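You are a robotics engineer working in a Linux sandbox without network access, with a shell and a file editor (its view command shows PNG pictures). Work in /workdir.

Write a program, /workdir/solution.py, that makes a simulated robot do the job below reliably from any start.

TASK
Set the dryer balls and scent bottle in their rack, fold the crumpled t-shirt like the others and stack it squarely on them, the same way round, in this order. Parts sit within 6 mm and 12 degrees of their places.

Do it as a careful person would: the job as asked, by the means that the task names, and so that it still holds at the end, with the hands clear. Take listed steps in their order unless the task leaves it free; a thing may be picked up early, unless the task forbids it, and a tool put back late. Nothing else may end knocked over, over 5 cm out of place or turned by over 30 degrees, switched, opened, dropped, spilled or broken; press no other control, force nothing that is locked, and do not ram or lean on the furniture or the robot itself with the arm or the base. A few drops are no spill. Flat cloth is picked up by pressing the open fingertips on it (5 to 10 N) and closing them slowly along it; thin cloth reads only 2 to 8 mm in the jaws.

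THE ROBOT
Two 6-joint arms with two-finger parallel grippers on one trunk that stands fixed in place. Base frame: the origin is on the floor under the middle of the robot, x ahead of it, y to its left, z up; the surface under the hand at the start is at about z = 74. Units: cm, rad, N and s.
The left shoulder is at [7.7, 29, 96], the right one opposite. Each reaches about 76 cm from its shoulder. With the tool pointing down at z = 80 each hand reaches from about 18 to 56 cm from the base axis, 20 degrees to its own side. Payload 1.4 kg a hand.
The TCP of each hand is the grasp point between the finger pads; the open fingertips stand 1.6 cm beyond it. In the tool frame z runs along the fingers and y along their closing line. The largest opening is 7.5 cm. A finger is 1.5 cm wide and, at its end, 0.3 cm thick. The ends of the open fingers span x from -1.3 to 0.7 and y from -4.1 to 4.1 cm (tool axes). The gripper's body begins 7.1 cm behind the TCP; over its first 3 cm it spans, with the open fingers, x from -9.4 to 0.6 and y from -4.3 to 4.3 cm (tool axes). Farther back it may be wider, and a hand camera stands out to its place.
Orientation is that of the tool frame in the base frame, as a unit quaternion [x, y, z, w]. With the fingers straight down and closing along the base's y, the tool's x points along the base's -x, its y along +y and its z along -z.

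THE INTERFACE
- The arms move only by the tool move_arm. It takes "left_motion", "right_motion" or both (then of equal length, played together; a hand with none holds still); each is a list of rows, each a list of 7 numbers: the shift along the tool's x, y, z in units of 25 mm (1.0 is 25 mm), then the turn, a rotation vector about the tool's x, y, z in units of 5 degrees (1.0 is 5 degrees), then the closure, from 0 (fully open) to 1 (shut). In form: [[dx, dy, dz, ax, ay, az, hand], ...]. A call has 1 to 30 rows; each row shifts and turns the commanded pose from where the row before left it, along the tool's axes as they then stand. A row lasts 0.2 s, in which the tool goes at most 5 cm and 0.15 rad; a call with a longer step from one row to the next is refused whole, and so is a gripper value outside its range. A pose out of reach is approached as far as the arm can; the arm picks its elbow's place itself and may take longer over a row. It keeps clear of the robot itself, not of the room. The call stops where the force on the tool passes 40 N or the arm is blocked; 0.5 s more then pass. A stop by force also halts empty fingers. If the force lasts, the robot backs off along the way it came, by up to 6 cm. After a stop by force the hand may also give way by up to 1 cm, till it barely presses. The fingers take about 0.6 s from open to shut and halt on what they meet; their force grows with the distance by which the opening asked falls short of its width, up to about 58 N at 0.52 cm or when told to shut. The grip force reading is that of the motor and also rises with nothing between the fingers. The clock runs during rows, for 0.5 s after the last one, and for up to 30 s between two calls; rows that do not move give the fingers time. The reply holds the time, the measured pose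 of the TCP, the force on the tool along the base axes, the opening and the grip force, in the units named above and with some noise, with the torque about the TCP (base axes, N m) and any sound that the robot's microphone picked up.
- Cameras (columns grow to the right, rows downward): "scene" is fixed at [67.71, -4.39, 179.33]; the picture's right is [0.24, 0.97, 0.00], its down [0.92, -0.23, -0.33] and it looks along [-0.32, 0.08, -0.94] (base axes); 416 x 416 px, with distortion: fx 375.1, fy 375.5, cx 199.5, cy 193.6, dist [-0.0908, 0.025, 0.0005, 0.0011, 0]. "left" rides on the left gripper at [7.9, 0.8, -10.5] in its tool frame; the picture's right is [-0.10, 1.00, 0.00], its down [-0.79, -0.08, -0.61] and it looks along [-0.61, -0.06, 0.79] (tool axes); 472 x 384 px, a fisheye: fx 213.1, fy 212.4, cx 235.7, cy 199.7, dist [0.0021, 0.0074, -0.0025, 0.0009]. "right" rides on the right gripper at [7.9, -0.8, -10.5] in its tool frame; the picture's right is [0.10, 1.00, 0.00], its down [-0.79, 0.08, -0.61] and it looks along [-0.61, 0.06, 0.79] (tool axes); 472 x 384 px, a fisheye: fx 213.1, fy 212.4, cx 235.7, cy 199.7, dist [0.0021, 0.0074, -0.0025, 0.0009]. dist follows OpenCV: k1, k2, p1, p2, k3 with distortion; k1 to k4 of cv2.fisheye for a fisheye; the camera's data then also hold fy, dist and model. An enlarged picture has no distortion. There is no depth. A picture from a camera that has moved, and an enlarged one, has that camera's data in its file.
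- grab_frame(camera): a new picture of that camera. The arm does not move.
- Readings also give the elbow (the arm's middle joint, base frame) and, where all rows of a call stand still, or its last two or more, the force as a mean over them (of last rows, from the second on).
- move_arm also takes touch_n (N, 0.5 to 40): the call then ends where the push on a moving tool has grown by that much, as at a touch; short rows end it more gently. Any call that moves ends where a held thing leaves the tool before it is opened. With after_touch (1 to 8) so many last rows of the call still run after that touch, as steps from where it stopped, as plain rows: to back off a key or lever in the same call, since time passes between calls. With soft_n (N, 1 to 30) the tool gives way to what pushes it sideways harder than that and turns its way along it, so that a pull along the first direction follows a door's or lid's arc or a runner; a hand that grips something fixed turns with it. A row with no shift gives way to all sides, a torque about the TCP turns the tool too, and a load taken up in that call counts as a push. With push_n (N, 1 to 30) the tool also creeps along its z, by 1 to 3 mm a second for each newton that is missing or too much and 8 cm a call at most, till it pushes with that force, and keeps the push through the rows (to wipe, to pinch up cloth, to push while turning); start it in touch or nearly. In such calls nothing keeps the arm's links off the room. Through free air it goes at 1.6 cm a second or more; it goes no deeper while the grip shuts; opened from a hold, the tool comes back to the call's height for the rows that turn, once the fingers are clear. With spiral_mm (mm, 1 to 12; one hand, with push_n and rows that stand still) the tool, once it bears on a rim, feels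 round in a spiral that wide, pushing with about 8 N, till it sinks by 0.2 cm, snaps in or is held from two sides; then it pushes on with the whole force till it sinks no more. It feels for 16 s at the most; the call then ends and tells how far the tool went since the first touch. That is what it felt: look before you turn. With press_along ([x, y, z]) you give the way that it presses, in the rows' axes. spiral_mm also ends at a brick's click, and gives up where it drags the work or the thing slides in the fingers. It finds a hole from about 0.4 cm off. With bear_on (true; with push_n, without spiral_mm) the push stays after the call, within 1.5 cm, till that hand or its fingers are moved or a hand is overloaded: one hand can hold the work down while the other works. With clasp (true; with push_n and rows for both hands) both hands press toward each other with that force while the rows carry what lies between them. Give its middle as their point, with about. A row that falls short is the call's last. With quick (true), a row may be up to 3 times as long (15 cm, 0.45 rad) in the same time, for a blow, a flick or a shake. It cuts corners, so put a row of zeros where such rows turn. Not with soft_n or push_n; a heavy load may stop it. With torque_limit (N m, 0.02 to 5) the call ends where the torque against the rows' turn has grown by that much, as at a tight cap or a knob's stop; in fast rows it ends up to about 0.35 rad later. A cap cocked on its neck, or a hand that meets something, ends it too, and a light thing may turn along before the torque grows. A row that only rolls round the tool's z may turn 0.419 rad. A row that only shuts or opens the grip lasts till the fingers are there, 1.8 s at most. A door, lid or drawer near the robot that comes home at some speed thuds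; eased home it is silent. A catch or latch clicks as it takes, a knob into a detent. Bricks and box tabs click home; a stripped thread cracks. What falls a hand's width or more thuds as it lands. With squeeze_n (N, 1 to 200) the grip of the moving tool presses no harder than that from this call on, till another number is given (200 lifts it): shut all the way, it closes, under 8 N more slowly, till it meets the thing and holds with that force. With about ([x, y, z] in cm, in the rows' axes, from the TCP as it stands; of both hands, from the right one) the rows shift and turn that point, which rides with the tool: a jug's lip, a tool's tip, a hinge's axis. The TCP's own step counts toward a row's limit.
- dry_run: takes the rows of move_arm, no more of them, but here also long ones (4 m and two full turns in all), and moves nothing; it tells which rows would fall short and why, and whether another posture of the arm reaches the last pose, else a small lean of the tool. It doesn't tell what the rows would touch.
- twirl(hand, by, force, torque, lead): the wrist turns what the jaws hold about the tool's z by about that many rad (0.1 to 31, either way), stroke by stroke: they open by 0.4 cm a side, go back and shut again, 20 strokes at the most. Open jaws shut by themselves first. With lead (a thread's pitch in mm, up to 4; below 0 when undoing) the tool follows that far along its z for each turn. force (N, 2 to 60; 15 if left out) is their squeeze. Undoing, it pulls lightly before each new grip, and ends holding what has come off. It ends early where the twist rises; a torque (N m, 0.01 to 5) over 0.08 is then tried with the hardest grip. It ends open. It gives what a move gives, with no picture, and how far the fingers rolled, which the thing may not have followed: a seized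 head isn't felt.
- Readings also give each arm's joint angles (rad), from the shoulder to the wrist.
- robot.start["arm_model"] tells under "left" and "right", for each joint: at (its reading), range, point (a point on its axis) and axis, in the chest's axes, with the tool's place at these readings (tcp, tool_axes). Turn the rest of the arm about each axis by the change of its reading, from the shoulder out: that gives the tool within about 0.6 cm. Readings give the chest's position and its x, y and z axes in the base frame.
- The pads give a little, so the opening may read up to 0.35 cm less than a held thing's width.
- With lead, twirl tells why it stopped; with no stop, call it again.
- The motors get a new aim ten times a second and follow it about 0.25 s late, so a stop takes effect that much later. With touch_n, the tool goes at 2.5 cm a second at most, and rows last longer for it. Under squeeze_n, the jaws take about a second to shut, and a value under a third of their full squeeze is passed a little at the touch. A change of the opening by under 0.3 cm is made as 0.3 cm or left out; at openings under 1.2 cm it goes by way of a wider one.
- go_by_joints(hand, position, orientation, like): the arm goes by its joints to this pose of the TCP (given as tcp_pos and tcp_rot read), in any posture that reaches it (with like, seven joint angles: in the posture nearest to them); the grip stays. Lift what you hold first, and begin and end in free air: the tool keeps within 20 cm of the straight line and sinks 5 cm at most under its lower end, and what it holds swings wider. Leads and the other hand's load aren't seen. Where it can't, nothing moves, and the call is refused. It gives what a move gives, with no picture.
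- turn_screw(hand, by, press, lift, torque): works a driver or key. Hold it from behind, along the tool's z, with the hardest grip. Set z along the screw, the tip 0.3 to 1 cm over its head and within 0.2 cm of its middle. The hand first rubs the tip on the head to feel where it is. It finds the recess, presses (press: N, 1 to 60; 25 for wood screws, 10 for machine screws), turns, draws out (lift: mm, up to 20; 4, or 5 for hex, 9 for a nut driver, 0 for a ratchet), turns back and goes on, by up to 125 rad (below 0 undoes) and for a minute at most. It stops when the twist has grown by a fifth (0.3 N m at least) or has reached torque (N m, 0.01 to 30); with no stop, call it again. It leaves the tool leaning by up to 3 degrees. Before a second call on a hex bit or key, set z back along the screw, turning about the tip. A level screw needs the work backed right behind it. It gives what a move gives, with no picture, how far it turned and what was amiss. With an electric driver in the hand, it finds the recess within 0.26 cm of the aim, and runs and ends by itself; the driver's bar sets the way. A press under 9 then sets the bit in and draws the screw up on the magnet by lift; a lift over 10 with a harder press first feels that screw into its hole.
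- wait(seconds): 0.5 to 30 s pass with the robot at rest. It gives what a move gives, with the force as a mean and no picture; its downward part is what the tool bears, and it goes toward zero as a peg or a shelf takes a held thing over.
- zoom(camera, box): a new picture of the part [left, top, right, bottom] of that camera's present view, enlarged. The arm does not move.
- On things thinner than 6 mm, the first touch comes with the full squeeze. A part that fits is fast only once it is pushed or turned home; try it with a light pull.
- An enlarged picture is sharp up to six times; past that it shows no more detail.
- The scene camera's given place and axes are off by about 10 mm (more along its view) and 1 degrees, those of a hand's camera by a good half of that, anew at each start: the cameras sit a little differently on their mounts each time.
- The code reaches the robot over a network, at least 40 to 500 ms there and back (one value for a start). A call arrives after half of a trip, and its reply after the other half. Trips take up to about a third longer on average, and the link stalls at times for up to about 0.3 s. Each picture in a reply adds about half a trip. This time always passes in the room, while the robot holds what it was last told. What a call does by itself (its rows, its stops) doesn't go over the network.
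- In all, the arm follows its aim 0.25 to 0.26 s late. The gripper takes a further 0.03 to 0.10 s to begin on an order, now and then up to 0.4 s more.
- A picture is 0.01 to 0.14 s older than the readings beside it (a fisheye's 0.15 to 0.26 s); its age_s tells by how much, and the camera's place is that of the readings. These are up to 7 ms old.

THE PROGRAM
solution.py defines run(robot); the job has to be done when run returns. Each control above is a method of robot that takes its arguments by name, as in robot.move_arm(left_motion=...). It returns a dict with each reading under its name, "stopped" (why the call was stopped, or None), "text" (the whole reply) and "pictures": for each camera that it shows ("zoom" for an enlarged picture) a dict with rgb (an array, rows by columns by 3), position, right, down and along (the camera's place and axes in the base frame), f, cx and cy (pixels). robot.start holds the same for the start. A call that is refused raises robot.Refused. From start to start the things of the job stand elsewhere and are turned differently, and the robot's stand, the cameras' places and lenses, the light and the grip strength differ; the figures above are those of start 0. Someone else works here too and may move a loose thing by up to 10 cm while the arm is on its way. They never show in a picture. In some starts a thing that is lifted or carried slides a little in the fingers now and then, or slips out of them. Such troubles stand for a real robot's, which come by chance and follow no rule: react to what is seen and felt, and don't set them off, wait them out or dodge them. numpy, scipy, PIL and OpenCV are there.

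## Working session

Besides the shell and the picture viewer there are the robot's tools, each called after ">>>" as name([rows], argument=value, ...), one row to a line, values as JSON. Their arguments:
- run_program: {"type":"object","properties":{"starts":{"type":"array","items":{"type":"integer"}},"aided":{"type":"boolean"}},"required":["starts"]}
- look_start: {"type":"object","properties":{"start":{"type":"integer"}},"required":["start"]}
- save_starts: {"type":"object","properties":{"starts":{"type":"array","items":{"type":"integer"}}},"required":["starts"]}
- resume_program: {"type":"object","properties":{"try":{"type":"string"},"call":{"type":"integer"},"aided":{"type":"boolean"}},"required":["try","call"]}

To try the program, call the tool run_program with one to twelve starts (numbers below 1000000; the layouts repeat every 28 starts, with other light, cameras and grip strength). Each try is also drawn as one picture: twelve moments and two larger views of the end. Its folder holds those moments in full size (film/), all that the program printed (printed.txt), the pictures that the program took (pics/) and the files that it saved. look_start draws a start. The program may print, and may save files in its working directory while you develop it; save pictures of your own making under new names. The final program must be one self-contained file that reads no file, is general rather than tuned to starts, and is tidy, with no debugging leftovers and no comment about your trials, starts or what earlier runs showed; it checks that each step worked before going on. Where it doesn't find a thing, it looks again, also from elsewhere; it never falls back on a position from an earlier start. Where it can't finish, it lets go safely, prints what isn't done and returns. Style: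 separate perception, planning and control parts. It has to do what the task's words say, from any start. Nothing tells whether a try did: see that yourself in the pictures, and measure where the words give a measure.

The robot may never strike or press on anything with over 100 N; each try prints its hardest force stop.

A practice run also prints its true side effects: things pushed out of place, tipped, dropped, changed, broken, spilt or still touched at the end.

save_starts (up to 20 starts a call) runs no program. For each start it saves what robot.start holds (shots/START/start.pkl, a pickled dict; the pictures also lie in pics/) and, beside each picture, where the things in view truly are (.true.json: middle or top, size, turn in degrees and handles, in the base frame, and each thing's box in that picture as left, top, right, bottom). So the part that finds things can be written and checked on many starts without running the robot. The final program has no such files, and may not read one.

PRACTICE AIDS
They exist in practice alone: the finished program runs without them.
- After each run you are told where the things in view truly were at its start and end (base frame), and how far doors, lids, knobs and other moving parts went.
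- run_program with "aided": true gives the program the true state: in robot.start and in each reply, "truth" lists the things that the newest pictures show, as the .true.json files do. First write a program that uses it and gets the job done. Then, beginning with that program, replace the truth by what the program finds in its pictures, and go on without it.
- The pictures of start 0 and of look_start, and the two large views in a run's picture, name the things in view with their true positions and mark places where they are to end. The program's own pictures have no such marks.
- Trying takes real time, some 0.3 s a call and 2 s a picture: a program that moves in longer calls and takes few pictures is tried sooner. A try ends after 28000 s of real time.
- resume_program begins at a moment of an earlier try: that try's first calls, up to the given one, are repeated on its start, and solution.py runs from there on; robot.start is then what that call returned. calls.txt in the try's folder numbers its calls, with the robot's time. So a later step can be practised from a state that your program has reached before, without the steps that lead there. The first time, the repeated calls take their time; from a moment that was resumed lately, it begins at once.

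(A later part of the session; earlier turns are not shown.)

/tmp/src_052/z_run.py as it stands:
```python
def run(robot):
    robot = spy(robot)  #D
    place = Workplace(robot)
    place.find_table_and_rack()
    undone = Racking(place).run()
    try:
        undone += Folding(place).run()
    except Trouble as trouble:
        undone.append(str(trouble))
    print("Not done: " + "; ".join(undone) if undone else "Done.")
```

```bash
cd /workdir; cat src/g_job.py src/z_run.py
```

```text
# ----------------------------------------------------------------------------------------------
# The job
# ----------------------------------------------------------------------------------------------

HOVER = 7.0
BALL_FORCE, BOTTLE_FORCE = 20.0, 50.0


class Workplace:
    """The robot, and what is known about the things on its table."""

    def __init__(self, robot):
        self.arms = Arms(robot)
        self.eyes = Eyes(robot, self.arms)
        self.table = self.rack = self.bottle = self.pile = None
        self.balls, self.filled, self.bottle_seated = [], np.zeros(len(SEATS), bool), False
        self.bottle_axis, self.bottle_handled = UP, False
        self.cloth, self.false_bottles, self.false_balls = np.zeros((0, 2)), [], []

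    def window(self):
        """Middle and half size of the table's top."""
        near, far, right, left = self.table
        return np.array([near + far, right + left]) / 2, np.array([far - near, left - right]) / 2 + 2

    def views(self):
        """Views of the table: first from the scene camera, then from the hands, from one place after the other."""
        self.arms.park()
        yield self.eyes.scene()
        middle = min(self.window()[0][0], 50.0)
        for y in (25.0, 0.0, -25.0, -50.0):
            yield self.eyes.zoom(np.array([middle, y]), 32.0)
        for hand, sides in (("right", (-50.0, -15.0, -70.0)), ("left", (10.0, 40.0))):
            for y in sides:
                self.arms.travel({hand: lookout(hand, (middle, y, TABLE_Z), 25.0)})
                yield self.eyes.hand(hand)
            self.arms.park()

    def find_table_and_rack(self):
        """Finds both, and tunes the scene camera to the left arm by a close look at the rack."""
        self.arms.park()
        self.table = find_table(self.eyes.scene())
        for view in self.views():
            rack, match = find_rack(view, *self.window(), range(0, 360, 3), 0.3)
            view = self.eyes.zoom(rack.origin, 20.0)
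            rack, match = find_rack(view, rack.origin, 8.0, range(0, 360, 2))
            log('rack', rack.origin, rack.heading, match)  #D
            if match < 0.28:
                continue
            middle, turn, _ = fit_edges(view, rack_edges(view, rack, filled_seats(view, rack)), at(rack.origin, RACK_Z),
                                        (0.8, 0.8, 2.0, 0.01, 0.01, 0.03), 0.3)
            rack = Frame(rack.origin, rack.heading + angle_of(turn[:, 0]))
            self.arms.park(["right"])
            self.arms.travel({"left": lookout("left", at(rack.origin, RACK_Z))})
            view = self.eyes.hand("left")
            close, _ = find_rack(view, rack.origin, 6.0, rack.heading + np.arange(-8, 9, 2))
            guesses = [Frame(origin, rack.heading) for origin in (close.origin, rack.origin)]
            seen, turn, match = max((fit_rack(view, guess, filled_seats(view, guess), (0.0, 0.0)) for guess in guesses), key=last)
            way = (seen - view.tool.pos) @ turn
            log('rack close', view.tool.pos + way, '%.2f' % match, 'scene', middle, tr('rack', view.tool.pos + way))  #D
            if match > 0.5:
                self.rack = Frame(view.tool.pos + way, rack.heading)
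                self.eyes.offset += at(self.rack.origin, RACK_Z) - middle
                self.arms.park()
                self.table = find_table(self.eyes.scene())
                return
        raise Trouble("the rack was not found")

    def look_at_rack(self):
        """Finds the rack anew, with the arms out of the way. Gives the view."""
        self.arms.park()
        view = self.eyes.zoom(self.rack.origin, 27.0)
        self.rack, _ = find_rack(view, self.rack.origin, 13.0, self.rack.heading + np.arange(-60, 61, 1.5))
        self.filled = filled_seats(view, self.rack)
        return view

    def look_for_balls(self):
        self.balls = []
        for view in self.views():
            if not self.balls:
                plan = Plan(view, *self.window(), TABLE_Z + 2, 0.5)
                self.cloth = plan.xy[::3, ::3][cloth_mask(plan)[::3, ::3]] if not view.fisheye else self.cloth
            known = [*at(np.reshape(self.balls, (-1, 2)), BALL_Z), *at(self.rack.world(SEATS[self.filled]), SEATED_BALL_Z)]
            self.balls += [ball for ball in find_balls(view, self.table, *self.window())
                           if all(view.miss(at(ball, BALL_Z), other) > (4.5 if view.fisheye else 3.3) for other in known)
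                           and sum(length(ball - other) < 2.0 for other in self.false_balls) < 3]
            if len(self.balls) + self.filled.sum() >= len(SEATS):
                return

    def look_for_bottle(self):
        def free(xy):
            clear = on_table(self.table, xy, -1.0) & (xy[..., 1] < self.table.left - 2) & (self.rack.distance(xy, RACK_SIZE) > 0.5)
            for ball in self.balls:
                clear &= length(xy - ball) > 3.0
            return clear

        self.bottle = None
        for view in self.views():
            found = []
            for foot, _ in find_bottle(view, *self.window(), free):
                found += upright_bottles(view if view.fisheye else self.eyes.zoom(foot, 8.0), foot, 3.0, free)
            for foot, axis, _ in find_fallen_bottle(view, *self.window()) * self.bottle_handled:
                middle = foot + BOTTLE_HEIGHT / 2 * axis
                if on_table(self.table, middle[:2], -1.0):
                    floor = RACK_Z if self.rack.distance(middle, RACK_SIZE) < 0 else TABLE_Z
                    found += fallen_bottles(view if view.fisheye else self.eyes.zoom(middle, 9.0), middle, 7.0, floor)
            found = [(score - 0.2 * sum(length(foot - other) < 2.0 for other in self.false_bottles), foot, up) for score, foot, up in found]
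            log('bottle candidates', [(round(m, 2), p[:2].round().tolist(), u[2]) for m, p, u in sorted(found, key=first)[::-1][:3]])  #D
            if found and max(found, key=first)[0] > 0.72:
                _, self.bottle, self.bottle_axis = max(found, key=first)
                return

    def look_at_pile(self, distance=20.0):
        """Finds the pile from above, in the readings of the right arm. Gives whether it is there."""
        self.arms.park(["left"])
        self.arms.travel({"right": lookout("right", at(self.pile.origin, PILE_Z), distance)})
        view = self.eyes.hand("right")
        pile, likeness = find_duck(view, self.pile.origin, 14.0, PILE_Z)
        if likeness < 0.6:
            return False
        for _ in range(2):
            middle, turn, match = fit_pile(view, pile, (0.0, 0.0), (1.5, 1.5, 1.0, 0.07, 0.07, 0.1))
            pile = Frame(middle, pile.heading + angle_of(turn[:, 0]))
        self.pile = Frame(view.tool.pos + (middle - view.tool.pos) @ turn, pile.heading)
        log('pile', self.pile.origin, '%.1f match %.2f %.2f' % (self.pile.heading, likeness, match), tp(self.pile))  #D
        return match > 0.7

    def find_pile(self):
        for view in self.views():
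            middle, half = self.window()
            self.pile, likeness = find_duck(view, middle - (0.0, 15.0), half + (0.0, 15.0), PILE_Z)
            if likeness > 0.7 and self.look_at_pile():
                return
        raise Trouble("the pile of folded shirts was not found")

    def look_at_shirt(self):
        """The shirt's silhouette, with the arms out of the way."""
        best = None
        for view in self.views():
            shirt = find_shirt(view, *self.window(), self.pile)
            if shirt and not view.fisheye:
                reach = length(shirt.rim - shirt.centre).max() + 3.0
                shirt = find_shirt(self.eyes.zoom(shirt.centre, reach), shirt.centre, reach + 3.0, self.pile)
            if shirt and shirt.whole:
                return shirt
            best = max(best, shirt, key=lambda found: found.area if found else 0.0)
        if best is None:
            raise Trouble("the shirt was not found")
        return best

    def obstacles(self, but=None):
        """All that stands on the table, but for the thing at one place."""
        top = np.moveaxis(np.mgrid[-5.6:5.7:1.6, -11.2:11.3:1.6], 0, -1)
        things = [posts(self.balls, BALL_Z + BALL_RADIUS, BALL_RADIUS),
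                  posts(self.rack.world(SEATS[self.filled]), SEATED_BALL_Z + BALL_RADIUS, BALL_RADIUS)]
        if self.bottle is not None:
            height = self.bottle[2] + max(BOTTLE_HEIGHT * self.bottle_axis[2], BOTTLE_RADIUS) + 0.5
            line = self.bottle[:2] + np.outer((0.0, 3.0, 6.0), self.bottle_axis[:2])
            things += [posts(line, height, BOTTLE_RADIUS + 0.6)] * (but is not self.bottle)
        things = np.vstack(things)
        if but is not None:
            things = things[length(things[:, :2] - but[:2]) > 1.0]
        if self.pile is not None:
            things = np.vstack([things, posts(self.pile.world(spaced(FOLDED_OUTLINE, 1.6)[0] * 0.9), PILE_Z, 1.0)])
        return np.vstack([things, posts(self.rack.world(top), RACK_Z - 0.8, 1.0), posts(self.cloth, TABLE_Z + 3.5, 0.6)])


class Racking:
    """Sets the balls and the bottle in the rack."""

    def __init__(self, place):
        self.place, self.arms, self.eyes = place, place.arms, place.eyes
        self.tilts, self.residuals, self.failed = {}, [], []
        self.held_foot, self.held_up, self.bottle_on_rack = None, None, False

    def run(self):
        """Gives what is left undone."""
        place, failures = self.place, {"ball": 0, "bottle": 0}
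        for _ in range(14):
            place.look_at_rack()
            place.look_for_balls()
            if not self.bottle_on_rack and failures["bottle"] < 5:
                place.look_for_bottle()
            log('survey', np.array(place.table), 'balls', len(place.balls), place.filled * 1, place.bottle)  #D
            steps = [("ball", seat, SEATS[seat]) for seat in np.flatnonzero(~place.filled)] * (failures["ball"] < 9)
            steps += [("bottle", None, SOCKET)] * (place.bottle is not None and not place.bottle_seated and failures["bottle"] < 5)
            steps = [step for step in steps if place.balls or step[0] == "bottle"]
            if not steps:
                break
            steps.sort(key=lambda step: (failures[step[0]] // 2, step[0] == "ball", -stretch("left", place.rack.world(step[2]))))
            for kind, seat, _ in steps:
                try:
                    if kind == "bottle" and place.bottle_axis[2] < 0.5:
                        self.stand_bottle_up()
                        break
                    if kind == "bottle":
                        self.seat_bottle()
                    elif place.balls:
                        self.seat_ball(seat)
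                except Trouble as trouble:
                    print(f"Racking a {kind}: {trouble}.")
                    failures[kind] += 1
                    self.put_down_all()
                    break
        if self.residuals:
            self.eyes.offset[:2] += np.median(self.residuals, axis=0)
        empty = int((~place.filled).sum())
        place.balls = [ball for ball in place.balls if on_table(place.table, ball)][:empty]
        return [f"{empty} of the balls not in the rack"] * (empty > 0) + ["the bottle not in the rack"] * (not place.bottle_seated)

    def put_down_all(self):
        """Sets down whatever a hand still holds, on a free spot or else where it is."""
        arms = self.arms
        for hand in SIDE:
            try:
                if arms.closure[hand] == 1 and arms.opening(hand) > 1.0:
                    self.set_aside(hand)
                elif arms.closure[hand] > 0:
                    arms.shift({hand: (0, 0, max(0.0, SAFE_Z - arms.aim[hand].pos[2]))})
                    arms.set_opening([hand], FULL_OPENING)
            except Trouble as trouble:
                print(f"Putting a thing down: {trouble}.")
                arms.let_go_gently()
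                arms.closure[hand] = 0.0

    def set_aside(self, hand):
        """Sets the held ball or bottle down where both hands reach it. Gives that spot."""
        obstacles, options = self.place.obstacles(), []
        for spot in relay_spots(self.place.table, obstacles)[::3]:
            if self.arms.opening(hand) > 3.5:
                grip = best_grip(hand, at(spot, BALL_Z + 0.3), BALL_HOLD, 6.4, obstacles)
            else:
                grip = best_grip(hand, at(spot, TABLE_Z + BOTTLE_WAIST), BOTTLE_HOLD, 4.0, obstacles, [self.tilts[hand]])
            options += [(grip.score - 0.01 * len(options), grip.pose, spot)] if grip else []
        if not options:
            raise Trouble("there is no free spot on the table")
        _, pose, spot = max(options, key=first)
        self.set_down(hand, pose)
        return spot

    def set_down(self, hand, pose):
        self.arms.travel({hand: raised(pose, 3.0)})
        self.arms.settle({hand: pose.pos + (0, 0, 3.0)}, 0.6, 1)
        self.arms.shift({hand: (0, 0, -3.4 if self.arms.opening(hand) > 3.5 else -4.6)}, 1.0)
        self.let_go(hand)

    def let_go(self, hand):
        self.arms.set_opening([hand], self.arms.opening(hand) + 0.7)
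        self.arms.set_opening([hand], min(self.arms.opening(hand) + 1.2, 6.4))
        self.arms.shift({hand: (0, 0, HOVER)})
        self.arms.closure[hand] = 0.0

    def check_hold(self, hand, width):
        if abs(self.arms.opening(hand) - width) > 0.6:
            raise Trouble(f"nothing is held: the {hand} hand reads {self.arms.opening(hand)} cm")

    def sight_hole(self, hand, spot):
        """The hand's view, where it shows a hole of the rack, and the turn that levels it. Follows a rack that has moved."""
        for last_look in (False, True):
            view = self.eyes.hand(hand)
            free = view.screens
            view.screens = free + [(view.tool.pos, view.opening / 2 + 0.6)]
            hole, turn, match = fit_rack(view, self.place.rack, self.place.filled, spot)
            view.screens = free
            if match < .6: log('   rack match %.2f' % match)  #D
            if match > (0.4 if last_look else 0.5):
                return view, hole, turn
            if not last_look:
                pose, before = self.arms.aim[hand], self.place.rack.world(spot)
                self.place.look_at_rack()
                self.arms.travel({hand: shifted(raised(pose, 1.5), at(self.place.rack.world(spot) - before, 0.0))})
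        raise Trouble("the rack is not seen from the hand")

    # The balls

    def choose_ball(self):
        """The hand and the ball that are easiest, the left hand being the one that reaches the rack."""
        options = []
        for hand, (index, ball) in itertools.product(SIDE, enumerate(self.place.balls)):
            grip = best_grip(hand, at(ball, BALL_Z), BALL_HOLD, FULL_OPENING, self.place.obstacles(ball), failed=self.failed)
            if grip:
                doubt = sum(length(ball - other) < 2.0 for other in self.place.false_balls) + (not on_table(self.place.table, ball))
                options.append((grip.score - 0.55 * (hand == "right") - doubt, hand, index, grip))
< truncated lines 283-305 >
....eyes.hand(hand), centre)
        if match < .7 or length(centre - arms.pose(hand).rot @ BALL_HOLD - target) > .8: log('   again', centre - arms.pose(hand).rot @ BALL_HOLD - target, '%.2f' % match)  #D
        if match < 0.25:
            raise Trouble("the ball has gone")
        target = centre - arms.pose(hand).rot @ BALL_HOLD
        arms.settle({hand: target}, 0.45, 1, (1, 1, 0))
        arms.shift({hand: target - arms.pose(hand).pos}, 2.0)
        arms.settle({hand: target}, 0.6, 2, (0, 0, 1))
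        arms.shut([hand], BALL_FORCE)
        self.check_hold(hand, 2 * BALL_RADIUS - 0.25)
        self.failed.pop()

    def seat_ball(self, seat):
        place, arms = self.place, self.arms
        hand, index, grip = self.choose_ball()
        if hand == "right":
            self.take_ball(hand, index, grip)
            spot = self.set_aside(hand)
            place.balls.append(spot)
            hand, index = "left", -1
            grip = best_grip(hand, at(spot, BALL_Z), BALL_HOLD, FULL_OPENING, place.obstacles(spot))
        put = best_grip(hand, at(place.rack.world(SEATS[seat]), SEATED_BALL_Z + 0.3), BALL_HOLD, 6.4, place.obstacles())
        if put is None or grip is None:
            raise Trouble("the seat is out of reach")
        self.take_ball(hand, index, grip)
        arms.travel({hand: raised(put.pose, 5.5)})
        self.check_hold(hand, 2 * BALL_RADIUS - 0.25)
        view, hole, turn = self.sight_hole(hand, SEATS[seat])
        way = (hole - view.tool.pos - view.tool.rot @ BALL_HOLD) @ turn
        target = view.tool.pos + way + (SEATED_BALL_Z - RACK_Z + 0.3) * UP
        arms.shift({hand: target + (0, 0, 2.5) - arms.pose(hand).pos})
        arms.settle({hand: target}, 0.4, 2, (1, 1, 0))
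        arms.shift({hand: target - arms.pose(hand).pos}, 1.5)
        if arms.load(hand) < 3.0:
            arms.settle({hand: target + 0.4 * UP}, 0.6, 1, (0, 0, 1))
        log('   seat', seat, 'tilt', put.tilt, 'score %.1f' % put.score, 'err', arms.pose(hand).pos - target, 'vs plan', target - put.pose.pos)  #D
        self.check_hold(hand, 2 * BALL_RADIUS - 0.25)
        self.let_go(hand)
        place.filled[seat] = True

    # The bottle

    def take_bottle(self, hand, grip):
        place, arms = self.place, self.arms
        self.failed.append(grip.pose)
        arms.park([OTHER[hand]])
        arms.travel({hand: raised(grip.pose, HOVER)})
        view = self.eyes.hand(hand)
        guesses = [foot for foot, _ in find_bottle(view, place.bottle, 4.0)[:2]] + [place.bottle]
        foot, up, match = max((fit_bottle(view, guess, 0.7) for guess in guesses), key=last)
        log('bottle', hand, place.bottle, 'tilt', grip.tilt, 'score %.1f' % grip.score, 'seen', foot - place.bottle, '%.2f' % match, tr('bottle', foot))  #D
        if match < 0.65:
            place.false_bottles.append(place.bottle)
            self.bottle_on_rack = False
            raise Trouble("the bottle is not where it was")
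        self.tilts[hand] = grip.tilt
        self.grasp_bottle(hand, foot, up)
        self.failed.pop()

    def stand_bottle_up(self):
        """Takes the fallen bottle across its body, turns the hand by a right angle and sets the bottle on its foot."""
        place, arms = self.place, self.arms
        foot, axis, obstacles = place.bottle, place.bottle_axis, place.obstacles(place.bottle)
        plans = [(righting_grips(hand, foot + FALLEN_WAIST * axis, axis, spot, obstacles, self.failed), hand)
                 for spot in relay_spots(place.table, obstacles)[::6] for hand in SIDE]
        plans = [(*plan, hand) for plan, hand in plans if plan]
        if not plans:
            raise Trouble("the fallen bottle is out of reach")
        _, take, put, hand = max(plans, key=first)
        self.failed.append(take.pose)
        arms.park([OTHER[hand]])
        arms.travel({hand: raised(take.pose, HOVER)})
        view = self.eyes.hand(hand)
        guesses = find_fallen_bottle(view, foot + BOTTLE_HEIGHT / 2 * axis, 7.0, foot[2] - BOTTLE_RADIUS)[:2] + [(foot, axis, None)]
        foot, axis, match = max((fit_bottle(view, guess, 0.6, way, 0.12) for guess, way, _ in guesses), key=last)
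        log('fallen', hand, place.bottle, place.bottle_axis, 'tilt', take.tilt, 'score %.1f' % take.score, 'seen', foot - place.bottle, axis, '%.2f' % match, tr('bottle', foot + 3.2 * axis))  #D
        if match < 0.55 or axis @ place.bottle_axis < 0.9:
            place.false_bottles.append(place.bottle)
            raise Trouble("the fallen bottle is not where it was")
        self.tilts[hand] = put.tilt
        self.grasp_bottle(hand, foot, axis, FALLEN_WAIST, FALLEN_HOLD, 0.45)
        self.set_down(hand, put.pose)

    def grasp_bottle(self, hand, foot, up, waist=BOTTLE_WAIST, hold=BOTTLE_HOLD, least_match=0.6):
        """Comes down on the bottle in two steps, looking at it after each, and shuts."""
        place, arms = self.place, self.arms
        place.bottle, place.bottle_axis, place.bottle_handled, self.bottle_on_rack = None, UP, True, False
        arms.plan_opening([hand], 6.0 if up[2] > 0.5 else 5.0)
        for height in (4.5, 0.0):
            target = foot + waist * up + height * UP - arms.pose(hand).rot @ hold
            arms.shift({hand: target - arms.pose(hand).pos}, 2.0)
            arms.settle({hand: target}, 0.35, 2)
            foot, up, match = fit_bottle(self.eyes.hand(hand), foot, 0.5, up)
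            if match < .8: log('   again', foot + waist * up + height * UP - arms.pose(hand).rot @ hold - arms.pose(hand).pos, '%.2f' % match)  #D
            if match < least_match:
                raise Trouble("the bottle has gone")
        tool = arms.pose(hand)
        arms.shut([hand], BOTTLE_FORCE)
        self.check_hold(hand, 2 * BOTTLE_RADIUS - 0.1)
        self.held_foot, self.held_up = (foot - tool.pos) @ tool.rot * (1, 0, 1), up @ tool.rot * (1, 0, 1)
        self.held_up /= length(self.held_up)

    def way_to_socket(self, in_air=False):
        """The true way from the held bottle's foot to the socket's mouth, and the bottle's axis; it may have slid."""
        self.check_hold("left", 2 * BOTTLE_RADIUS - 0.1)
        view, hole, turn = self.sight_hole("left", SOCKET)
        tool = view.tool
        foot, up = tool.pos + tool.rot @ self.held_foot, tool.rot @ self.held_up
        fits = [fit_bottle(view, foot, spread, up, sway) for spread, sway in ((0.3, 0.04), (0.6, 0.15))]
        slid = last(fits[1]) > last(fits[0]) + 0.1
        if last(fits[int(slid)]) > 0.6:
            foot, up, _ = fits[int(slid)]
        log('   way', (hole - foot) @ turn, 'slid', (foot - view.tool.pos) @ view.tool.rot - self.held_foot, 'up', up @ turn, '%.2f %.2f' % (fits[0][2], fits[1][2]), tb())  #D
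        if in_air and slid:
            self.held_foot, self.held_up = (foot - tool.pos) @ tool.rot, up @ tool.rot
        return (hole - foot) @ turn, up @ turn

    def camera_side(self):
        return -at(unit(yaw_and_lean(self.arms.aim["left"].rot)[0]), 0.0)

    def slanted(self, up, slant, most=22.0):
        """The hand's pose that turns the held bottle about its foot, till it leans to the camera by the angle slant."""
        aim, back = self.arms.aim["left"], self.camera_side()
        turn = turn_about(np.cross(UP, back) * math.radians(np.clip(slant - math.degrees(math.asin(up @ back)), -most, most)))
        foot = aim.pos + aim.rot @ self.held_foot
        return Pose(foot + turn @ (aim.pos - foot), turn @ aim.rot)

    def right_bottle(self, up, slant):
        """Sets the bottle upright in its socket, pressing it down; it leans hardly more than by the slant it came with."""
        arms, back = self.arms, self.camera_side()
        slack = (arms.aim["left"].pos - arms.pose("left").pos) @ back
        pose = shifted(self.slanted(up, 0, slant + 3.0), -0.6 * slack * back - 0.8 * UP * (arms.load("left") < 8.0))
        log('   right', reachable("left", pose, 0.03), 'slack %.1f' % slack)  #D
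        arms.move({"left": [pose]}, 1.0)

    def seat_bottle(self):
        """Takes the bottle to its socket, by way of a better spot on the table if the hand would have to lean much."""
        place, arms = self.place, self.arms
        socket, obstacles = at(place.rack.world(SOCKET), RACK_Z - SOCKET_DEPTH), place.obstacles(place.bottle)
        direct = bottle_grips("left", place.bottle, socket, obstacles, self.failed, BOTTLE_SLANTS)
        alone = best_grip("left", socket + BOTTLE_WAIST * UP, BOTTLE_HOLD, 4.0, obstacles, np.add(TILTS, BOTTLE_SLANTS[0]))
        if alone is None:
            raise Trouble("the bottle's socket is out of reach")
        if direct is None or direct[0] < alone.score - 0.1:
            relays = []
            for spot in at(relay_spots(place.table, obstacles)[::5], TABLE_Z):
                onward = bottle_grips("left", spot, socket, obstacles, self.failed, BOTTLE_SLANTS)
                for hand in SIDE:
                    there = bottle_grips(hand, place.bottle, spot, obstacles, self.failed)
                    if there and onward:
                        relays.append((min(there[0], onward[0]), hand, there, onward, spot))
                if relays and max(relays, key=first)[0] > alone.score - 0.1:
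                    break
            if relays and (direct is None or max(relays, key=first)[0] > direct[0] + 0.2):
                _, hand, (_, take, put), direct, spot = max(relays, key=first)
                self.take_bottle(hand, take)
                self.set_down(hand, put.pose)
                place.bottle = spot
        if direct is None:
            raise Trouble("the bottle is out of reach")
        _, take, put = direct
        slant = put.tilt - take.tilt
        self.take_bottle("left", take)
        arms.travel({"left": raised(put.pose, SOCKET_DEPTH + 4.0)})
        log('   socket tilt', put.tilt, slant, 'score %.1f' % put.score, 'foot', self.held_foot)  #D
        self.insert_bottle(slant)
        for tries in range(4):
            self.let_go("left")
            foot, up = self.inspect_socket(0.7 + 0.2 * tries)
            if place.bottle_seated or not self.bottle_on_rack or tries == 3:
                break
            arms.move({"left": [Pose(arms.aim["left"].pos, put.pose.rot)]})
            self.grasp_bottle("left", foot, up)
            if tries == 1:
                self.insert_bottle(slant)
            else:
                self.right_bottle(self.way_to_socket()[1], slant)
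        if not place.bottle_seated:
            raise Trouble("the bottle does not stand in its socket")

    def inspect_socket(self, leeway):
        """Tells from above whether the bottle stands right in its socket, wrong, or not there. Gives its foot and axis."""
        place = self.place
        view, hole, turn = self.sight_hole("left", SOCKET)
        fits = [fit_bottle(view, hole - depth * turn[:, 2], spread, turn[:, 2], sway)
                for depth, spread, sway in ((SOCKET_DEPTH, 0.15, 0.05), (0.8, 0.4, 0.2))]
        foot, up, match = fits[int(last(fits[1]) > last(fits[0]) + 0.12)]
        top = (foot + BOTTLE_HEIGHT * up - hole) @ turn
        log('   socket: top', top, up @ turn, '%.2f %.2f' % (fits[0][2], fits[1][2]), tb())  #D
        pose, socket = self.arms.aim["left"], at(place.rack.world(SOCKET), RACK_Z - SOCKET_DEPTH)
        scene = place.look_at_rack()
        close = self.eyes.zoom(socket, 11.0)
        sightings = upright_bottles(close, socket, 2.5, floor=socket[2]) + fallen_bottles(close, socket, 9.0, RACK_Z)
        best, offset = max(sightings, key=first, default=Sighting(0.0, socket, UP)), cap_offset(scene, place.rack, place.filled)
        log('   cap offset', offset, [(round(m, 2), u[2]) for m, _, u in sightings], tb())  #D
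        self.bottle_on_rack = match > 0.55 and top[2] > 4.5 and (best.up[2] > 0.5 or best.score < 0.72 or match > 0.88)
        if offset is None:
            centred = length(top[:2]) < leeway
        else:
            centred = length(offset) < (0.95 if length(top[:2]) < leeway else 0.65)
        place.bottle_seated = self.bottle_on_rack and centred and top[2] < BOTTLE_HEIGHT - 0.5
        place.bottle = at(place.rack.world(SOCKET), RACK_Z - SOCKET_DEPTH) if self.bottle_on_rack else None
        if place.bottle_seated or not self.bottle_on_rack:
            return foot, up
        self.arms.travel({"left": pose})
        if offset is None or length(top[:2]) > leeway or top[2] > BOTTLE_HEIGHT - 0.5:
            return foot, up
        view, hole, turn = self.sight_hole("left", SOCKET)
        up = at(offset, (CAP_FOOT + BOTTLE_HEIGHT) / 2)
        return fit_bottle(view, hole - SOCKET_DEPTH * turn[:, 2], 0.2, turn @ up / length(up))[:2]

    def insert_bottle(self, slant):
        """Dips the low edge of the slanted bottle into the socket and draws it down the wall, which centres it."""
        arms, back, short = self.arms, self.camera_side(), 0.9
        for aside in (0.0, 0.0, 0.3, -0.3):
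            arms.shift({"left": max(0.0, RACK_Z + BOTTLE_WAIST + 4.0 - arms.aim["left"].pos[2]) * UP})
            way, up = self.way_to_socket(in_air=True)
            arms.move({"left": [shifted(self.slanted(up, slant), way + 2.6 * UP - 0.8 * back)]}, 1.5)
            mouth = self.way_to_socket(in_air=True)[0] + arms.pose("left").pos
            arms.settle({"left": mouth + 1.1 * UP - short * back + aside * np.cross(UP, back)}, 0.15, 4, (1, 1, 0.6))
            arms.shift({"left": (mouth[2] - 0.9 - arms.pose("left").pos[2]) * UP}, 0.5)
            touch = arms.pose("left").pos[2]
            log('   down', arms.pose("left").pos - mouth, arms.reading['left_ft_force'])  #D
            for _ in range(7):
                moved = arms.pose("left").pos - mouth
                if touch - arms.pose("left").pos[2] > 0.65 or moved[2] < -1.5 or moved @ back > 0.7:
                    break
                arms.shift({"left": 0.7 * back - 0.45 * UP * (arms.load("left") < 7.0)}, 0.35)
            log('   swept', _, arms.pose("left").pos - mouth, arms.reading['left_ft_force'])  #D
            way, up = self.way_to_socket()
            height = arms.pose("left").pos[2]
            if way @ back < 0.1:
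                short += 0.5
            elif way[2] > 0.3 and np.average((way[2], mouth[2] - height, touch - height + 0.3), weights=(1, 1, 2)) > 0.65:
                self.right_bottle(up, slant)
                return
        arms.shift({"left": 5.0 * UP})
        raise Trouble("the bottle does not go into its socket")


def run(robot):
    robot = spy(robot)  #D
    place, undone = Workplace(robot), []
    for name, stage in (("finding the rack", place.find_table_and_rack), ("racking", Racking(place).run), ("folding", Folding(place).run)):
        try:
            undone += stage() or []
        except (Trouble, robot.Refused) as trouble:
            undone.append(f"{name} ({trouble})")
            place.arms.let_go_gently()
            if place.rack is None:
                break
    place.arms.park()
    print("Not done: " + "; ".join(undone) if undone else "Done.")
```

```bash
cd /workdir; cat src/b_see_cloth.py src/c_eyes.py; cat dev/x_lay3.py; cat dev/spy.py
```

```text
def mirrored(half):
    """A symmetric line, from its half on the side of +y, which begins in the middle."""
    half = np.array(half, float)
    return np.vstack([half[:0:-1] * (1, -1), half])


def spaced(corners, step):
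    """Points at even steps along the line through the corners, and the normals to their right."""
    run = np.append(0.0, np.cumsum(length(np.diff(corners, axis=0))))
    places = np.linspace(0.0, run[-1], int(run[-1] / step) + 1)
    points = np.column_stack([np.interp(places, run, values) for values in corners.T])
    ahead = np.gradient(points, axis=0)
    return points, ahead[:, ::-1] * (1, -1) / length(ahead)[:, None]


# The flat shirt's frame has its origin between the tips of the collar and heads toward the hem.
SHIRT_LENGTH, BODY_HALF = 42.5, 15.3
SHOULDER_LINE = mirrored([(1.3, 0.0), (0.9, 3.2), (0.0, 5.2), (1.1, 6.3), (2.3, 8.9), (4.6, 14.0)])
NOTCH, NOTCH_SCALES = mirrored([(1.3, 0.0), (0.9, 3.2), (0.0, 5.2), (1.1, 6.3)]), ((1.0, 1.0), (1.45, 0.95), (1.2, 0.88))
NECK_LINE = mirrored([(1.3, 0.0), (0.9, 3.2), (0.0, 5.2), (1.1, 6.3), (1.9, 8.0)])
SHIRT_OUTLINE = mirrored([(0.0, 0.0), (0.0, 5.2), (4.6, 14.0), (13.0, 23.0), (19.0, 20.0), (19.0, 16.0), (42.5, 15.3), (42.5, 0.0)])

# A folded shirt's frame has its origin in the middle and heads toward the collar.
FOLDED_OUTLINE = mirrored([(10.2, 0.0), (10.5, 3.0), (11.3, 5.0), (10.1, 6.1), (9.0, 9.0), (0.0, 9.2), (-10.0, 8.6),
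                           (-10.7, 5.0), (-11.0, 0.0)])
DUCK = np.array([-4.1, 0.0])
DUCK_OUTLINE = np.array([(-5.1, 0.0) + 3.35 * unit(a) for a in range(50, 311, 20)] +
                        [(-0.9, -0.2) + 2.1 * unit(a) for a in range(-45, 101, 29)])
CLOTH_Z = TABLE_Z + 0.4


def cleaned(likeness):
    return ndimage.binary_opening(cv2.GaussianBlur(np.float32(likeness), (0, 0), 0.8) > 0.5, np.ones((3, 3)))


def cloth_mask(plan):
    return cleaned(np.maximum(plan.teal(), plan.yellow()))


def depth_map(plan, mask):
    """How deep each cell lies within the mask, or outside it; an unseen cell takes after the nearest seen one."""
    mask = mask[tuple(ndimage.distance_transform_edt(~plan.seen, return_distances=False, return_indices=True))]
    depth = np.where(mask, ndimage.distance_transform_edt(mask) - 0.5, 0.5 - ndimage.distance_transform_edt(~mask))
    return cv2.GaussianBlur(np.float32(depth * plan.step), (0, 0), 0.8)


class Silhouette:
    """A piece of cloth as seen from above."""

    def __init__(self, plan, mask):
        self.plan, self.mask, self.depths = plan, mask, depth_map(plan, mask)
        self.centre, self.area = plan.xy[mask].mean(axis=0), mask.sum() * plan.step ** 2
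        contour = max(cv2.findContours(np.uint8(mask), cv2.RETR_EXTERNAL, cv2.CHAIN_APPROX_NONE)[0], key=len)
        self.rim = plan.place(contour[::2, 0, ::-1])
        self.rim += self.depth(self.rim)[:, None] * self.outward(self.rim)
        self.whole = (plan.read(ndimage.binary_erosion(plan.seen, iterations=3), self.rim) < 0.5).sum() < 6
        printed = plan.yellow() * mask
        self.face_up = printed.sum() * plan.step ** 2 > 4.0
        self.print_centre = np.tensordot(printed, plan.xy) / max(printed.sum(), 1.0)

    def depth(self, xy):
        return self.plan.read(self.depths, xy)

    def outward(self, xy, reach=1.2):
        ring = np.array([unit(a) for a in range(0, 360, 30)])
        way = -self.depth(np.asarray(xy)[..., None, :] + reach * ring) @ ring
        return way / np.maximum(length(way), 1e-6)[..., None]

    def nearest(self, xy):
        return self.rim[length(self.rim - xy).argmin()]

    def corners(self):
        """The places where the rim juts out."""
        jut = 0.5 - self.plan.ring_mean(self.mask, 0.0, 3.0)[0]
        return np.array(self.plan.peaks(jut * (self.mask & (self.depths < self.plan.step)), 0.09, 4.0))

    def sides(self, frame, ahead):
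        """Where the rim lies to the right and to the left of a frame's axis, so far along it."""
        local = frame.local(self.rim)
        miss = np.abs(local[:, 0] - ahead)
        across = local[miss < max(0.7, miss.min() + 0.1), 1]
        return np.array([across.min(), across.max()])

    def end(self, frame, across):
        """How far the cloth reaches along a frame's axis, so far to the left of it."""
        return self.sides(Frame(frame.origin, frame.heading + 90), across)[0] * -1


def find_shirt(view, centre, half, pile):
    """The silhouette of the largest piece of cloth beside the pile, or None."""
    plan = Plan(view, centre, half, CLOTH_Z, 0.25)
    rays = at(plan.xy, CLOTH_Z) - view.position
    from_pile = np.min([pile.distance(view.position + rays * (z - view.position[2]) / rays[..., 2:], PILE_SIZE)
                        for z in (TABLE_Z, PILE_Z)], axis=0)
    for gap in (-99.0, 0.5, 1.5, 3.0):
        labels, count = ndimage.label(cloth_mask(plan) & plan.seen & (from_pile > gap))
        areas = np.bincount(labels[from_pile > 3.0], minlength=count + 1)[1:] * plan.step ** 2
        if count == 0 or areas.max() < 80.0:
            return None
        mask = ndimage.binary_fill_holes(labels == 1 + areas.argmax())
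        if (mask & (from_pile < max(gap, -3.0) + 0.5)).sum() * plan.step ** 2 < 6.0:
            break
    return Silhouette(plan, mask)


def snap_frame(shirt, frame, points):
    """The frame near a guess that brings a model's points onto the rim, and by how much they miss it."""
    def misses(change):
        return shirt.depth(Frame(frame.origin + change[:2], frame.heading + change[2]).world(points))

    fit = least_squares(misses, np.zeros(3), loss="soft_l1", f_scale=0.3, x_scale=(1, 1, 4), diff_step=None)
    return Frame(frame.origin + fit.x[:2], frame.heading + fit.x[2]), np.abs(fit.fun)


def collar_doubt(shirt, frame):
    """How little the cloth at a notch of the rim looks like a collar: a dark rib with a seam, between two sloping shoulders."""
    across, ahead = np.arange(-4.5, 4.6, 0.3), np.arange(-1.5, 3.5, 0.05)
    edge = ahead[(shirt.depth(frame.world(np.dstack(np.meshgrid(ahead, across)))) > 0).argmax(axis=1)]
    points = np.dstack(np.broadcast_arrays(edge[:, None] + np.arange(0.0, 7.0, 0.1), across[:, None]))
    light = ndimage.uniform_filter1d(shirt.plan.read(shirt.plan.light, frame.world(points)), 5, axis=0)
    seam = (ndimage.grey_closing(light, size=(1, 11)) - light)[:, 10:23].max(axis=1)
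    rib = np.median(light[:, 25:], axis=1) - light[:, 5:18].mean(axis=1)
    shoulders = shirt.depth(frame.world([(1.2, -8.5), (1.2, 8.5), (5.0, -8.5), (5.0, 8.5)])) * (1, 1, -1, -1)
    lacks = (0.07, 0.03 if shirt.face_up else 0.06) - np.percentile([seam, rib], 35, axis=1)
    return np.clip(lacks, 0.0, 0.1) @ (1.3, 0.8) + 0.06 * np.clip(shoulders, 0.0, 2.0).sum()


def find_collar(shirt):
    """The shirt's frame as its collar tells it, and the doubt about it."""
    line, nape = spaced(NOTCH, 0.4)[0], NOTCH[len(NOTCH) // 2]
    chest = np.moveaxis(np.mgrid[6:13:3, -6:7:3], 0, -1).reshape(-1, 2)
    guesses, fits = [], []
    for heading in range(0, 360, 5):
        turned = Frame((0, 0), heading)
        costs = np.minimum(np.abs(shirt.depth(shirt.rim[:, None] + turned.world(line - nape))), 1.5).mean(axis=1)
        costs += (shirt.depth(shirt.rim[:, None] + turned.world(chest - nape)) < 0).mean(axis=1)
        guesses += [(costs[k], Frame(shirt.rim[k] - turned.world(nape), heading)) for k in np.argsort(costs)[:12]]
    for _, guess in sorted(guesses, key=first):
        if len(fits) < 8 and all(length(guess.origin - frame.origin) > 4.0 for frame, _ in fits):
            frame, misses = min((snap_frame(shirt, guess, line * scale) for scale in NOTCH_SCALES), key=lambda fit: fit[1].mean())
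            fits.append((frame, misses.mean() + collar_doubt(shirt, frame)))
    return min(fits, key=last)


def find_body(shirt):
    """The frame of a shirt that lies roughly open, told by its whole outline, and the mean misfit. Its ends may be tucked in."""
    fits = []
    for heading, tucked in itertools.product(range(0, 360, 15), (0.0, 4.0)):
        end = SHIRT_LENGTH - tucked
        line = np.vstack([spaced(SHOULDER_LINE, 1.0)[0], spaced(mirrored([(end, 0.0), (end, BODY_HALF), (21.0, BODY_HALF)]), 1.5)[0]])
        frame, misses = snap_frame(shirt, Frame(shirt.centre - end / 2 * unit(heading), heading), line)
        sleeves = shirt.depth(frame.world([(12.0, -BODY_HALF - 2.0), (12.0, BODY_HALF + 2.0)]))
        fits.append((frame, np.minimum(misses, 3.0).mean() + 0.02 * tucked - 0.1 * np.clip(sleeves, -2.0, 0.0).sum()))
    return min(fits, key=last)


def find_neck(shirt):
    """The shirt's frame as the collar tells it and as the body does, each None where it is doubtful."""
    (collar, doubt), (body, misfit) = find_collar(shirt), find_body(shirt)
    log('shirt', shirt.centre, 'area %.0f collar' % shirt.area, collar.origin, '%.0f %.2f body' % (collar.heading, doubt), body.origin, '%.0f %.2f' % (body.heading, misfit), shirt.face_up, ts())  #D
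    return collar if doubt < 0.22 and shirt.area > 600.0 else None, body if misfit < 0.9 else None


def body_frame(shirt, collar):
    """The shirt's frame, its axis set through the middle of the body."""
    stations = np.arange(25.0, 38.0, 3.0)
    middles = [shirt.sides(collar, ahead).mean() for ahead in stations]
    slope, start = np.polyfit(np.append(stations, [0.0] * 3), np.append(middles, [0.0] * 3), 1)
    return Frame(collar.world((0.0, start)), collar.heading + math.degrees(math.atan(slope)))


def lies_flat(shirt, frame, leeway):
    """Whether the body lies spread out, with both corners of the hem."""
    hem = np.array([shirt.end(frame, across) for across in (-12.5, -6.0, 0.0, 6.0, 12.5)])
    sides = np.abs([shirt.sides(frame, ahead) for ahead in (25.0, 30.0, 35.0, hem.min() - 2.0)])
    log('   flat? hem', hem, 'sides', sides.ravel(), 'area %.0f' % shirt.area)  #D
    return max(np.ptp(hem) / 3.0, np.abs(hem - SHIRT_LENGTH - 1.0).max() / 2.7, np.abs(sides - BODY_HALF).max() / 2.2) < leeway


def follow_neck(shirt, frame):
    """The frame of a shirt whose neck may have shifted a little, while its hem has stayed."""
    neck, misses = snap_frame(shirt, frame, spaced(NECK_LINE, 0.6)[0])
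    if misses.mean() > 0.45 or length(neck.origin - frame.origin) > 4.0:
        return frame
    return Frame(neck.origin, angle_of(frame.world((SHIRT_LENGTH - 3.0, 0.0)) - neck.origin))


def find_crease(view, frame, stations, side):
    """The points (in the frame) where the cloth ends on one side, at those stations along the axis that are in view."""
    plan = Plan(view, frame.world((np.mean(stations), 11.0 * side)), np.ptp(stations) / 2 + 9.0, CLOTH_Z, 0.2)
    depths, clear, points = depth_map(plan, cloth_mask(plan)), ndimage.binary_erosion(plan.seen, iterations=3), []
    for ahead in stations:
        line = np.array([(ahead, side * across) for across in np.arange(16.0, 5.0, -0.05)])
        edge = (plan.read(depths, frame.world(line)) > 0).argmax()
        if edge > 0 and plan.read(clear, frame.world(line[edge])) > 0.5:
            points.append(line[edge])
    return np.reshape(points, (-1, 2))


def find_package(shirt, heading):
    """The frame and the size of the least rectangle round a folded shirt that heads roughly this way."""
    frames = [Frame(shirt.centre, heading + turn) for turn in np.arange(-20.0, 20.1, 0.5)]
    frame = min(frames, key=lambda frame: np.ptp(np.percentile(frame.local(shirt.rim), (3, 97), axis=0), axis=0).prod())
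    ends = np.percentile(frame.local(shirt.rim), (1, 99), axis=0)
    return Frame(frame.world(ends.mean(axis=0)), frame.heading), np.ptp(ends, axis=0)


def jut(shirt, frame, size):
    """By how much a part of a folded shirt sticks out beyond the bulk of its side, at the most."""
    juts = []
    for quarter in range(4):
        turned = Frame(frame.origin, frame.heading + 90 * quarter)
        side = [shirt.end(turned, across) for across in np.linspace(-0.4, 0.4, 17) * size[1 - quarter % 2]]
        juts.append(turned.local(shirt.rim)[:, 0].max() - np.percentile(side, 60))
    return max(juts)


def package_faults(shirt, frame, size):
    """By how much (about cm) a folded shirt is beyond each of the limits of a neat one."""
    duck = frame.local(shirt.print_centre) if shirt.face_up else np.full(2, 9.0)
    log('   jut %.1f' % jut(shirt, frame, size), 'duck', duck)  #D
    return {"size": np.abs(size - PILE_SIZE).max() - 2.1, "not square": 20.0 * (0.845 - shirt.area / size.prod()),
            "something sticks out": jut(shirt, frame, size) - 1.5, "collar not in the middle": abs(duck[1]) - 2.0,
            "print": abs(duck[0] - DUCK[0]) - 3.0}


def register(view, points, normals, pivot, spread, bulk=0.0):
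    """Fits a rim of teal cloth to the picture, by a shift and a turn (rad) about the pivot of the given spread.

    Cloth that stands up by bulk may hide the rim on its far side. Gives where the pivot truly is, the turn
    as a matrix, and the share of the visible rim that fits."""
    level = points[:, 2].mean()
    plan = Plan(view, points[:, :2].mean(axis=0), np.ptp(points[:, :2], axis=0) / 2 + 9.0, level, 0.2)
    depths, clear = depth_map(plan, cleaned(plan.teal())), ndimage.binary_erosion(plan.seen, iterations=2)
    rays = points - view.position
    slopes = (rays[:, :2] * normals).sum(axis=1) / -rays[:, 2]
    doubt = 0.2 + 0.35 * np.abs(slopes) + bulk * np.maximum(slopes, 0.0) + 0.012 * length(points - pivot)

    def traces(change):
        rays = pivot + change[:3] + (points - pivot) @ turn_about(change[3:]).T - view.position
        return (view.position + rays * (level - view.position[2]) / np.minimum(rays[:, 2:], -0.5))[:, :2]

    def misses(change, seen):
        return np.append(plan.read(depths, traces(change * spread)) * seen / doubt, 1.5 * change)

    def cost(change):
        places = traces(change * spread)
        miss = np.minimum(np.abs(plan.read(depths, places)) / (doubt + 0.4), 2.0)
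        return np.where(plan.read(clear, places) > 0.5, miss, 0.8).mean() + 0.02 * change @ change

    change = min((np.array([x, y, 0, 0, 0, 0]) for x, y in itertools.product(np.linspace(-2.4, 2.4, 13), repeat=2)), key=cost)
    for softness in (2.0, 1.0, 1.0):
        seen = plan.read(clear, traces(change * spread)) > 0.5
        fit = least_squares(misses, change, args=(seen,), loss="cauchy", f_scale=softness, diff_step=None)
        change = fit.x
    share = (np.abs(fit.fun[:-6]) < 1.5)[seen].sum() / max(seen.sum(), 15)
    return pivot + (change * spread)[:3], turn_about((change * spread)[3:]), share


def find_duck(view, centre, half, z):
    """The frame of the folded shirt whose top lies at the height z, told by its print and its outline, and the match."""
    plan = Plan(view, centre, np.add(half, 14.0), z, 0.4)
    teal, yellow = (np.where(plan.seen, values, 0.5) for values in (plan.teal(), plan.yellow()))
    rim, outward = spaced(FOLDED_OUTLINE, 2.0)
    terms = ((teal, rim - 2.0 * outward, 1.0), (teal, rim + 3.5 * outward, -1.0), (yellow, [(-6.5, 0), (-4, 0), (-0.8, 0)], 0.5))
    ducks = plan.peaks(plan.ring_mean(yellow, 0.0, 2.0)[0] * plan.ring_mean(teal, 5.0, 6.0)[0] * plan.seen, 0.35, 8.0)[:4]
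    frames = [Frame(duck - Frame((0, 0), heading).world(DUCK + (back, 0)), heading)
              for duck in ducks for heading in range(0, 360, 4) for back in (-1.0, 0.5)]
    fits = [(frame, sum(weight * plan.read(values, frame.world(spots)).mean() for values, spots, weight in terms) / 1.5)
            for frame in frames]
    return max(fits, key=last, default=(None, 0.0))


def fit_pile(view, pile, spot, spread):
    """Where the view shows a spot on the pile's top, the turn that levels the view, and the match."""
    rim, outward = spaced(FOLDED_OUTLINE, 1.0)
    rim, outward = pile.world(rim), outward @ pile.axes
    faces_camera = ((view.position[:2] - rim) * outward).sum(axis=1) > 0
    duck = pile.world(DUCK_OUTLINE)
    points = np.vstack([at(rim, np.where(faces_camera, TABLE_Z + 0.6, PILE_Z - 0.6)), at(duck, PILE_Z)])
    inward = pile.world(DUCK) - duck
    return register(view, points, np.vstack([outward, 0.1 * inward]), at(pile.world(spot), PILE_Z), spread)


class Eyes:
    """Takes the pictures and corrects them for the cameras' errors."""

    def __init__(self, robot, arms):
        self.robot, self.arms = robot, arms
        self.offset = np.zeros(3)
        self.scene_camera = View(robot.start["pictures"]["scene"])
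        self.wood = {name: wood_tone(View(robot.start["pictures"][name])) for name in ("scene", *SIDE)}
        self.mount_errors = {hand: [mount_error(View(robot.start["pictures"][hand]), arms.pose(hand))] for hand in SIDE}

    def _arm_screens(self, hands):
        return [ball for hand in hands for ball in zip(*arm_balls(hand, self.arms.pose(hand)))]

    def _scene_view(self, picture):
        view = View(picture, self.wood["scene"])
        view.position += self.offset
        view.screens = self._arm_screens(SIDE)
        keep(view, self.wood['scene'])  #D
        return view

    def scene(self):
        return self._scene_view(self.robot.grab_frame(camera="scene")["pictures"]["scene"])

    def zoom(self, centre, half):
        """The scene camera's enlarged view of a round patch of the table."""
        rim = at(np.array([unit(a) for a in range(0, 360, 30)]) * half + centre[:2], TABLE_Z + 2) - self.offset
        pixels, most = self.scene_camera.pixels(rim), min(self.scene_camera.lit.shape) - 1
        side = int(min(np.ptp(pixels, axis=0).max(), most))
        left, top = np.clip((pixels.min(axis=0) + pixels.max(axis=0) - side) / 2, 0, most - side).astype(int).tolist()
        return self._scene_view(self.robot.zoom(camera="scene", box=[left, top, left + side, top + side])["pictures"]["zoom"])

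    def hand(self, hand):
        time.sleep(PICTURE_LAG)
        view = View(self.robot.grab_frame(camera=hand)["pictures"][hand], self.wood[hand])
        tool, opening = self.arms.pose(hand), self.arms.opening(hand)
        if opening > 7.4 and len(self.mount_errors[hand]) < 5:
            self.mount_errors[hand].append(mount_error(view, tool))
        view.position += tool.rot @ np.median(self.mount_errors[hand], axis=0)
        view.tool, view.opening, view.screens = tool, opening, self._arm_screens([OTHER[hand]])
        keep(view, self.wood[hand])  #D
        return view




def lays(f, *variants):
    for reach, spread, shake in variants + ((None, 0, 0),):
        shirt = f.place.look_at_shirt(); collar, body = find_neck(shirt)
        if reach is None or collar is None: return
        hands = f.hands; log('  shoulder lay', reach, spread, shake)
        try:
            options = {hand: f.edge_options(hand, shirt, spot, 0.5, 30) for hand, spot in zip(SIDE, shoulder_spots(shirt, collar, reach))}
            more = 0.5 + 0.45 * (reach - 7.0)
            lay = [(a + more * (k > 0), z, lean) for k, (a, z, lean) in enumerate(LAY_TOWARD)]
            pinches, goal = f.plan_lay(options, f.site.for_folding, lay)
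            hands.pinch(shirt, pinches)
            start, width = bar_frame({hand: pinch.spot for hand, pinch in pinches.items()})
            log('   width', width, 'goal', goal.origin, goal.heading)
            hands.carry(bar_waypoints(hoist_stations(start, goal, lay), width + spread, start.heading), 4.0)
            f.eyes.zoom(goal.world((43.0, 0.0)) + (3, 0), 40.0); log('hang')
            hands.carry(bar_waypoints(lay_stations(goal, lay), width + spread, start.heading))
            hands.release(-3.0 * unit(goal.heading), 3.0)
        except Trouble as trouble:
            f.recover('lay', trouble)


import time, pickle
np.set_printoptions(precision=1, suppress=True, linewidth=200)
_LOG = open('log.txt', 'a'); _S = {'t': 0, 'truth': [], 'n': 0, 'cap': 1080, 'T0': time.time()}
def log(*a): print('%3d %5.1f' % (_S['n'], _S['t']), *a, file=_LOG, flush=True)
def tr(name, p):
    T = [np.array(t['centre']) for t in _S['truth'] if name in t['name']]
    return 'true-seen %s' % (min(T, key=lambda c: length(c - p)) - p) if T else ''
class spy:
    def __init__(s, robot): s.r = robot; s.start = robot.start; s.Refused = robot.Refused
    def __getattr__(s, n):
        def call(**k):
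            r = getattr(s.r, n)(**k); _S['n'] += 1; _S['t'] = r.get('time_s', _S['t'])
            if _S['t'] > _S['cap']: raise TimeoutError('cap')
            if r.get('pictures'): _S['truth'] = r.get('truth', [])
            return r
        return call
_print = print
def print(*a, **k):
    _print(*a, **k)
    if 'file' not in k: log('PRINT', *a)
def keep(view, wood):
    d = {k: v for k, v in vars(view).items() if k not in ('tone', 'lit')}
    if d['tool'] is not None: d['tool'] = tuple(d['tool'])
    pickle.dump((_S['n'], d, wood, _S['truth']), open('views.pkl', 'ab'))
def tb():
    R = [t for t in _S['truth'] if 'rack' in t['name']]; B = [t for t in _S['truth'] if 'bottle' in t['name']]
    if not R or not B: return ''
    c = np.array(B[0]['centre']); s = min((at(Frame(R[0]['centre'], R[0]['yaw'] + k).world(SOCKET), RACK_Z + 3.2) for k in (0, 180)), key=lambda p: length(p - c))
    return 'TRUE middle-socket %s tilt %s' % (c - s, B[0]['tilt'])
def _shirt(): return next((t for t in _S['truth'] if 'lies_open' in t), None)
def _pile(): return max((t for t in _S['truth'] if 'folded' in t['name'] and 'lies_open' not in t), key=lambda t: t['centre'][2], default=None)
def ts():
    t = _shirt()
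    return 'TRUE c %s open %.2f neck %s top %.1f wall %.0f' % (np.array(t['centre']), t['lies_open'], np.array(t['neck']), t['top_z'], time.time() - _S['T0']) if t else ''
def tp(F):
    t = _pile()
    return 'TRUE-seen %s %.1f' % (np.array(t['centre'][:2]) - F.origin, wrap(t['yaw'] + 90 - F.heading)) if t else ''
def te():
    t, p = _shirt(), _pile()
    if not t or not p: return ''
    F = Frame(p['centre'], p['yaw'] + 90)
    return 'ON PILE centre %s neck %s corners %s hem %s' % (F.local(t['centre']), F.local(t['neck']), F.local(t['corners']).ravel(), F.local(t['own_corners'][:2]).ravel())
def lit(x):
    if isinstance(x, Frame): return 'Frame(%r, %r)' % (x.origin.tolist(), x.heading)
    if isinstance(x, np.ndarray): return 'np.array(%r, %r).reshape(%r)' % (x.tolist(), x.dtype.name, x.shape)
    if isinstance(x, np.generic): return repr(x.item())
    if isinstance(x, dict): return '{%s}' % ', '.join('%r: %s' % (k, lit(v)) for k, v in x.items())
    if hasattr(x, '_fields'): return '%s(%s)' % (type(x).__name__, ', '.join(map(lit, x)))
    if isinstance(x, list): return '[%s]' % ', '.join(map(lit, x))
    if isinstance(x, tuple): return '(%s,)' % ', '.join(map(lit, x)) if x else '()'
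    return repr(x)
def mark(name, f):
    skip = ('robot', 'reading', 'arms', 'eyes', 'place', 'hands', 'site', 'scene_camera', 'chance')
    state = {k: {n: v for n, v in vars(o).items() if n not in skip} for k, o in dict(place=f.place, arms=f.arms, eyes=f.eyes, hands=f.hands, fold=f).items()}
    open('marks.txt', 'a').write('%s %d %s\n' % (name, _S['n'], lit(state)))
def restore(robot, n, state):
    _S['n'] = n; robot = spy(robot); place = Workplace.__new__(Workplace); arms = place.arms = Arms.__new__(Arms); eyes = place.eyes = Eyes.__new__(Eyes)
    arms.robot = eyes.robot = robot; eyes.arms = arms; arms.reading = robot.wait(seconds=.5); eyes.scene_camera = View(robot.grab_frame(camera='scene')['pictures']['scene'])
    f = Folding(place); place.bottle_axis, place.bottle_handled = UP, True
    for k, o in dict(place=place, arms=arms, eyes=eyes, hands=f.hands, fold=f).items(): vars(o).update(state[k])
    f.site = Site(place.table, place.rack, place.pile, eyes.scene())
    return f
_run = run
def run(robot):
    try: _run(robot)
    except Exception as e:
        import traceback; t = traceback.extract_tb(e.__traceback__); print('CRASH', repr(e), [(f.name, f.lineno) for f in t[-4:]])
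```

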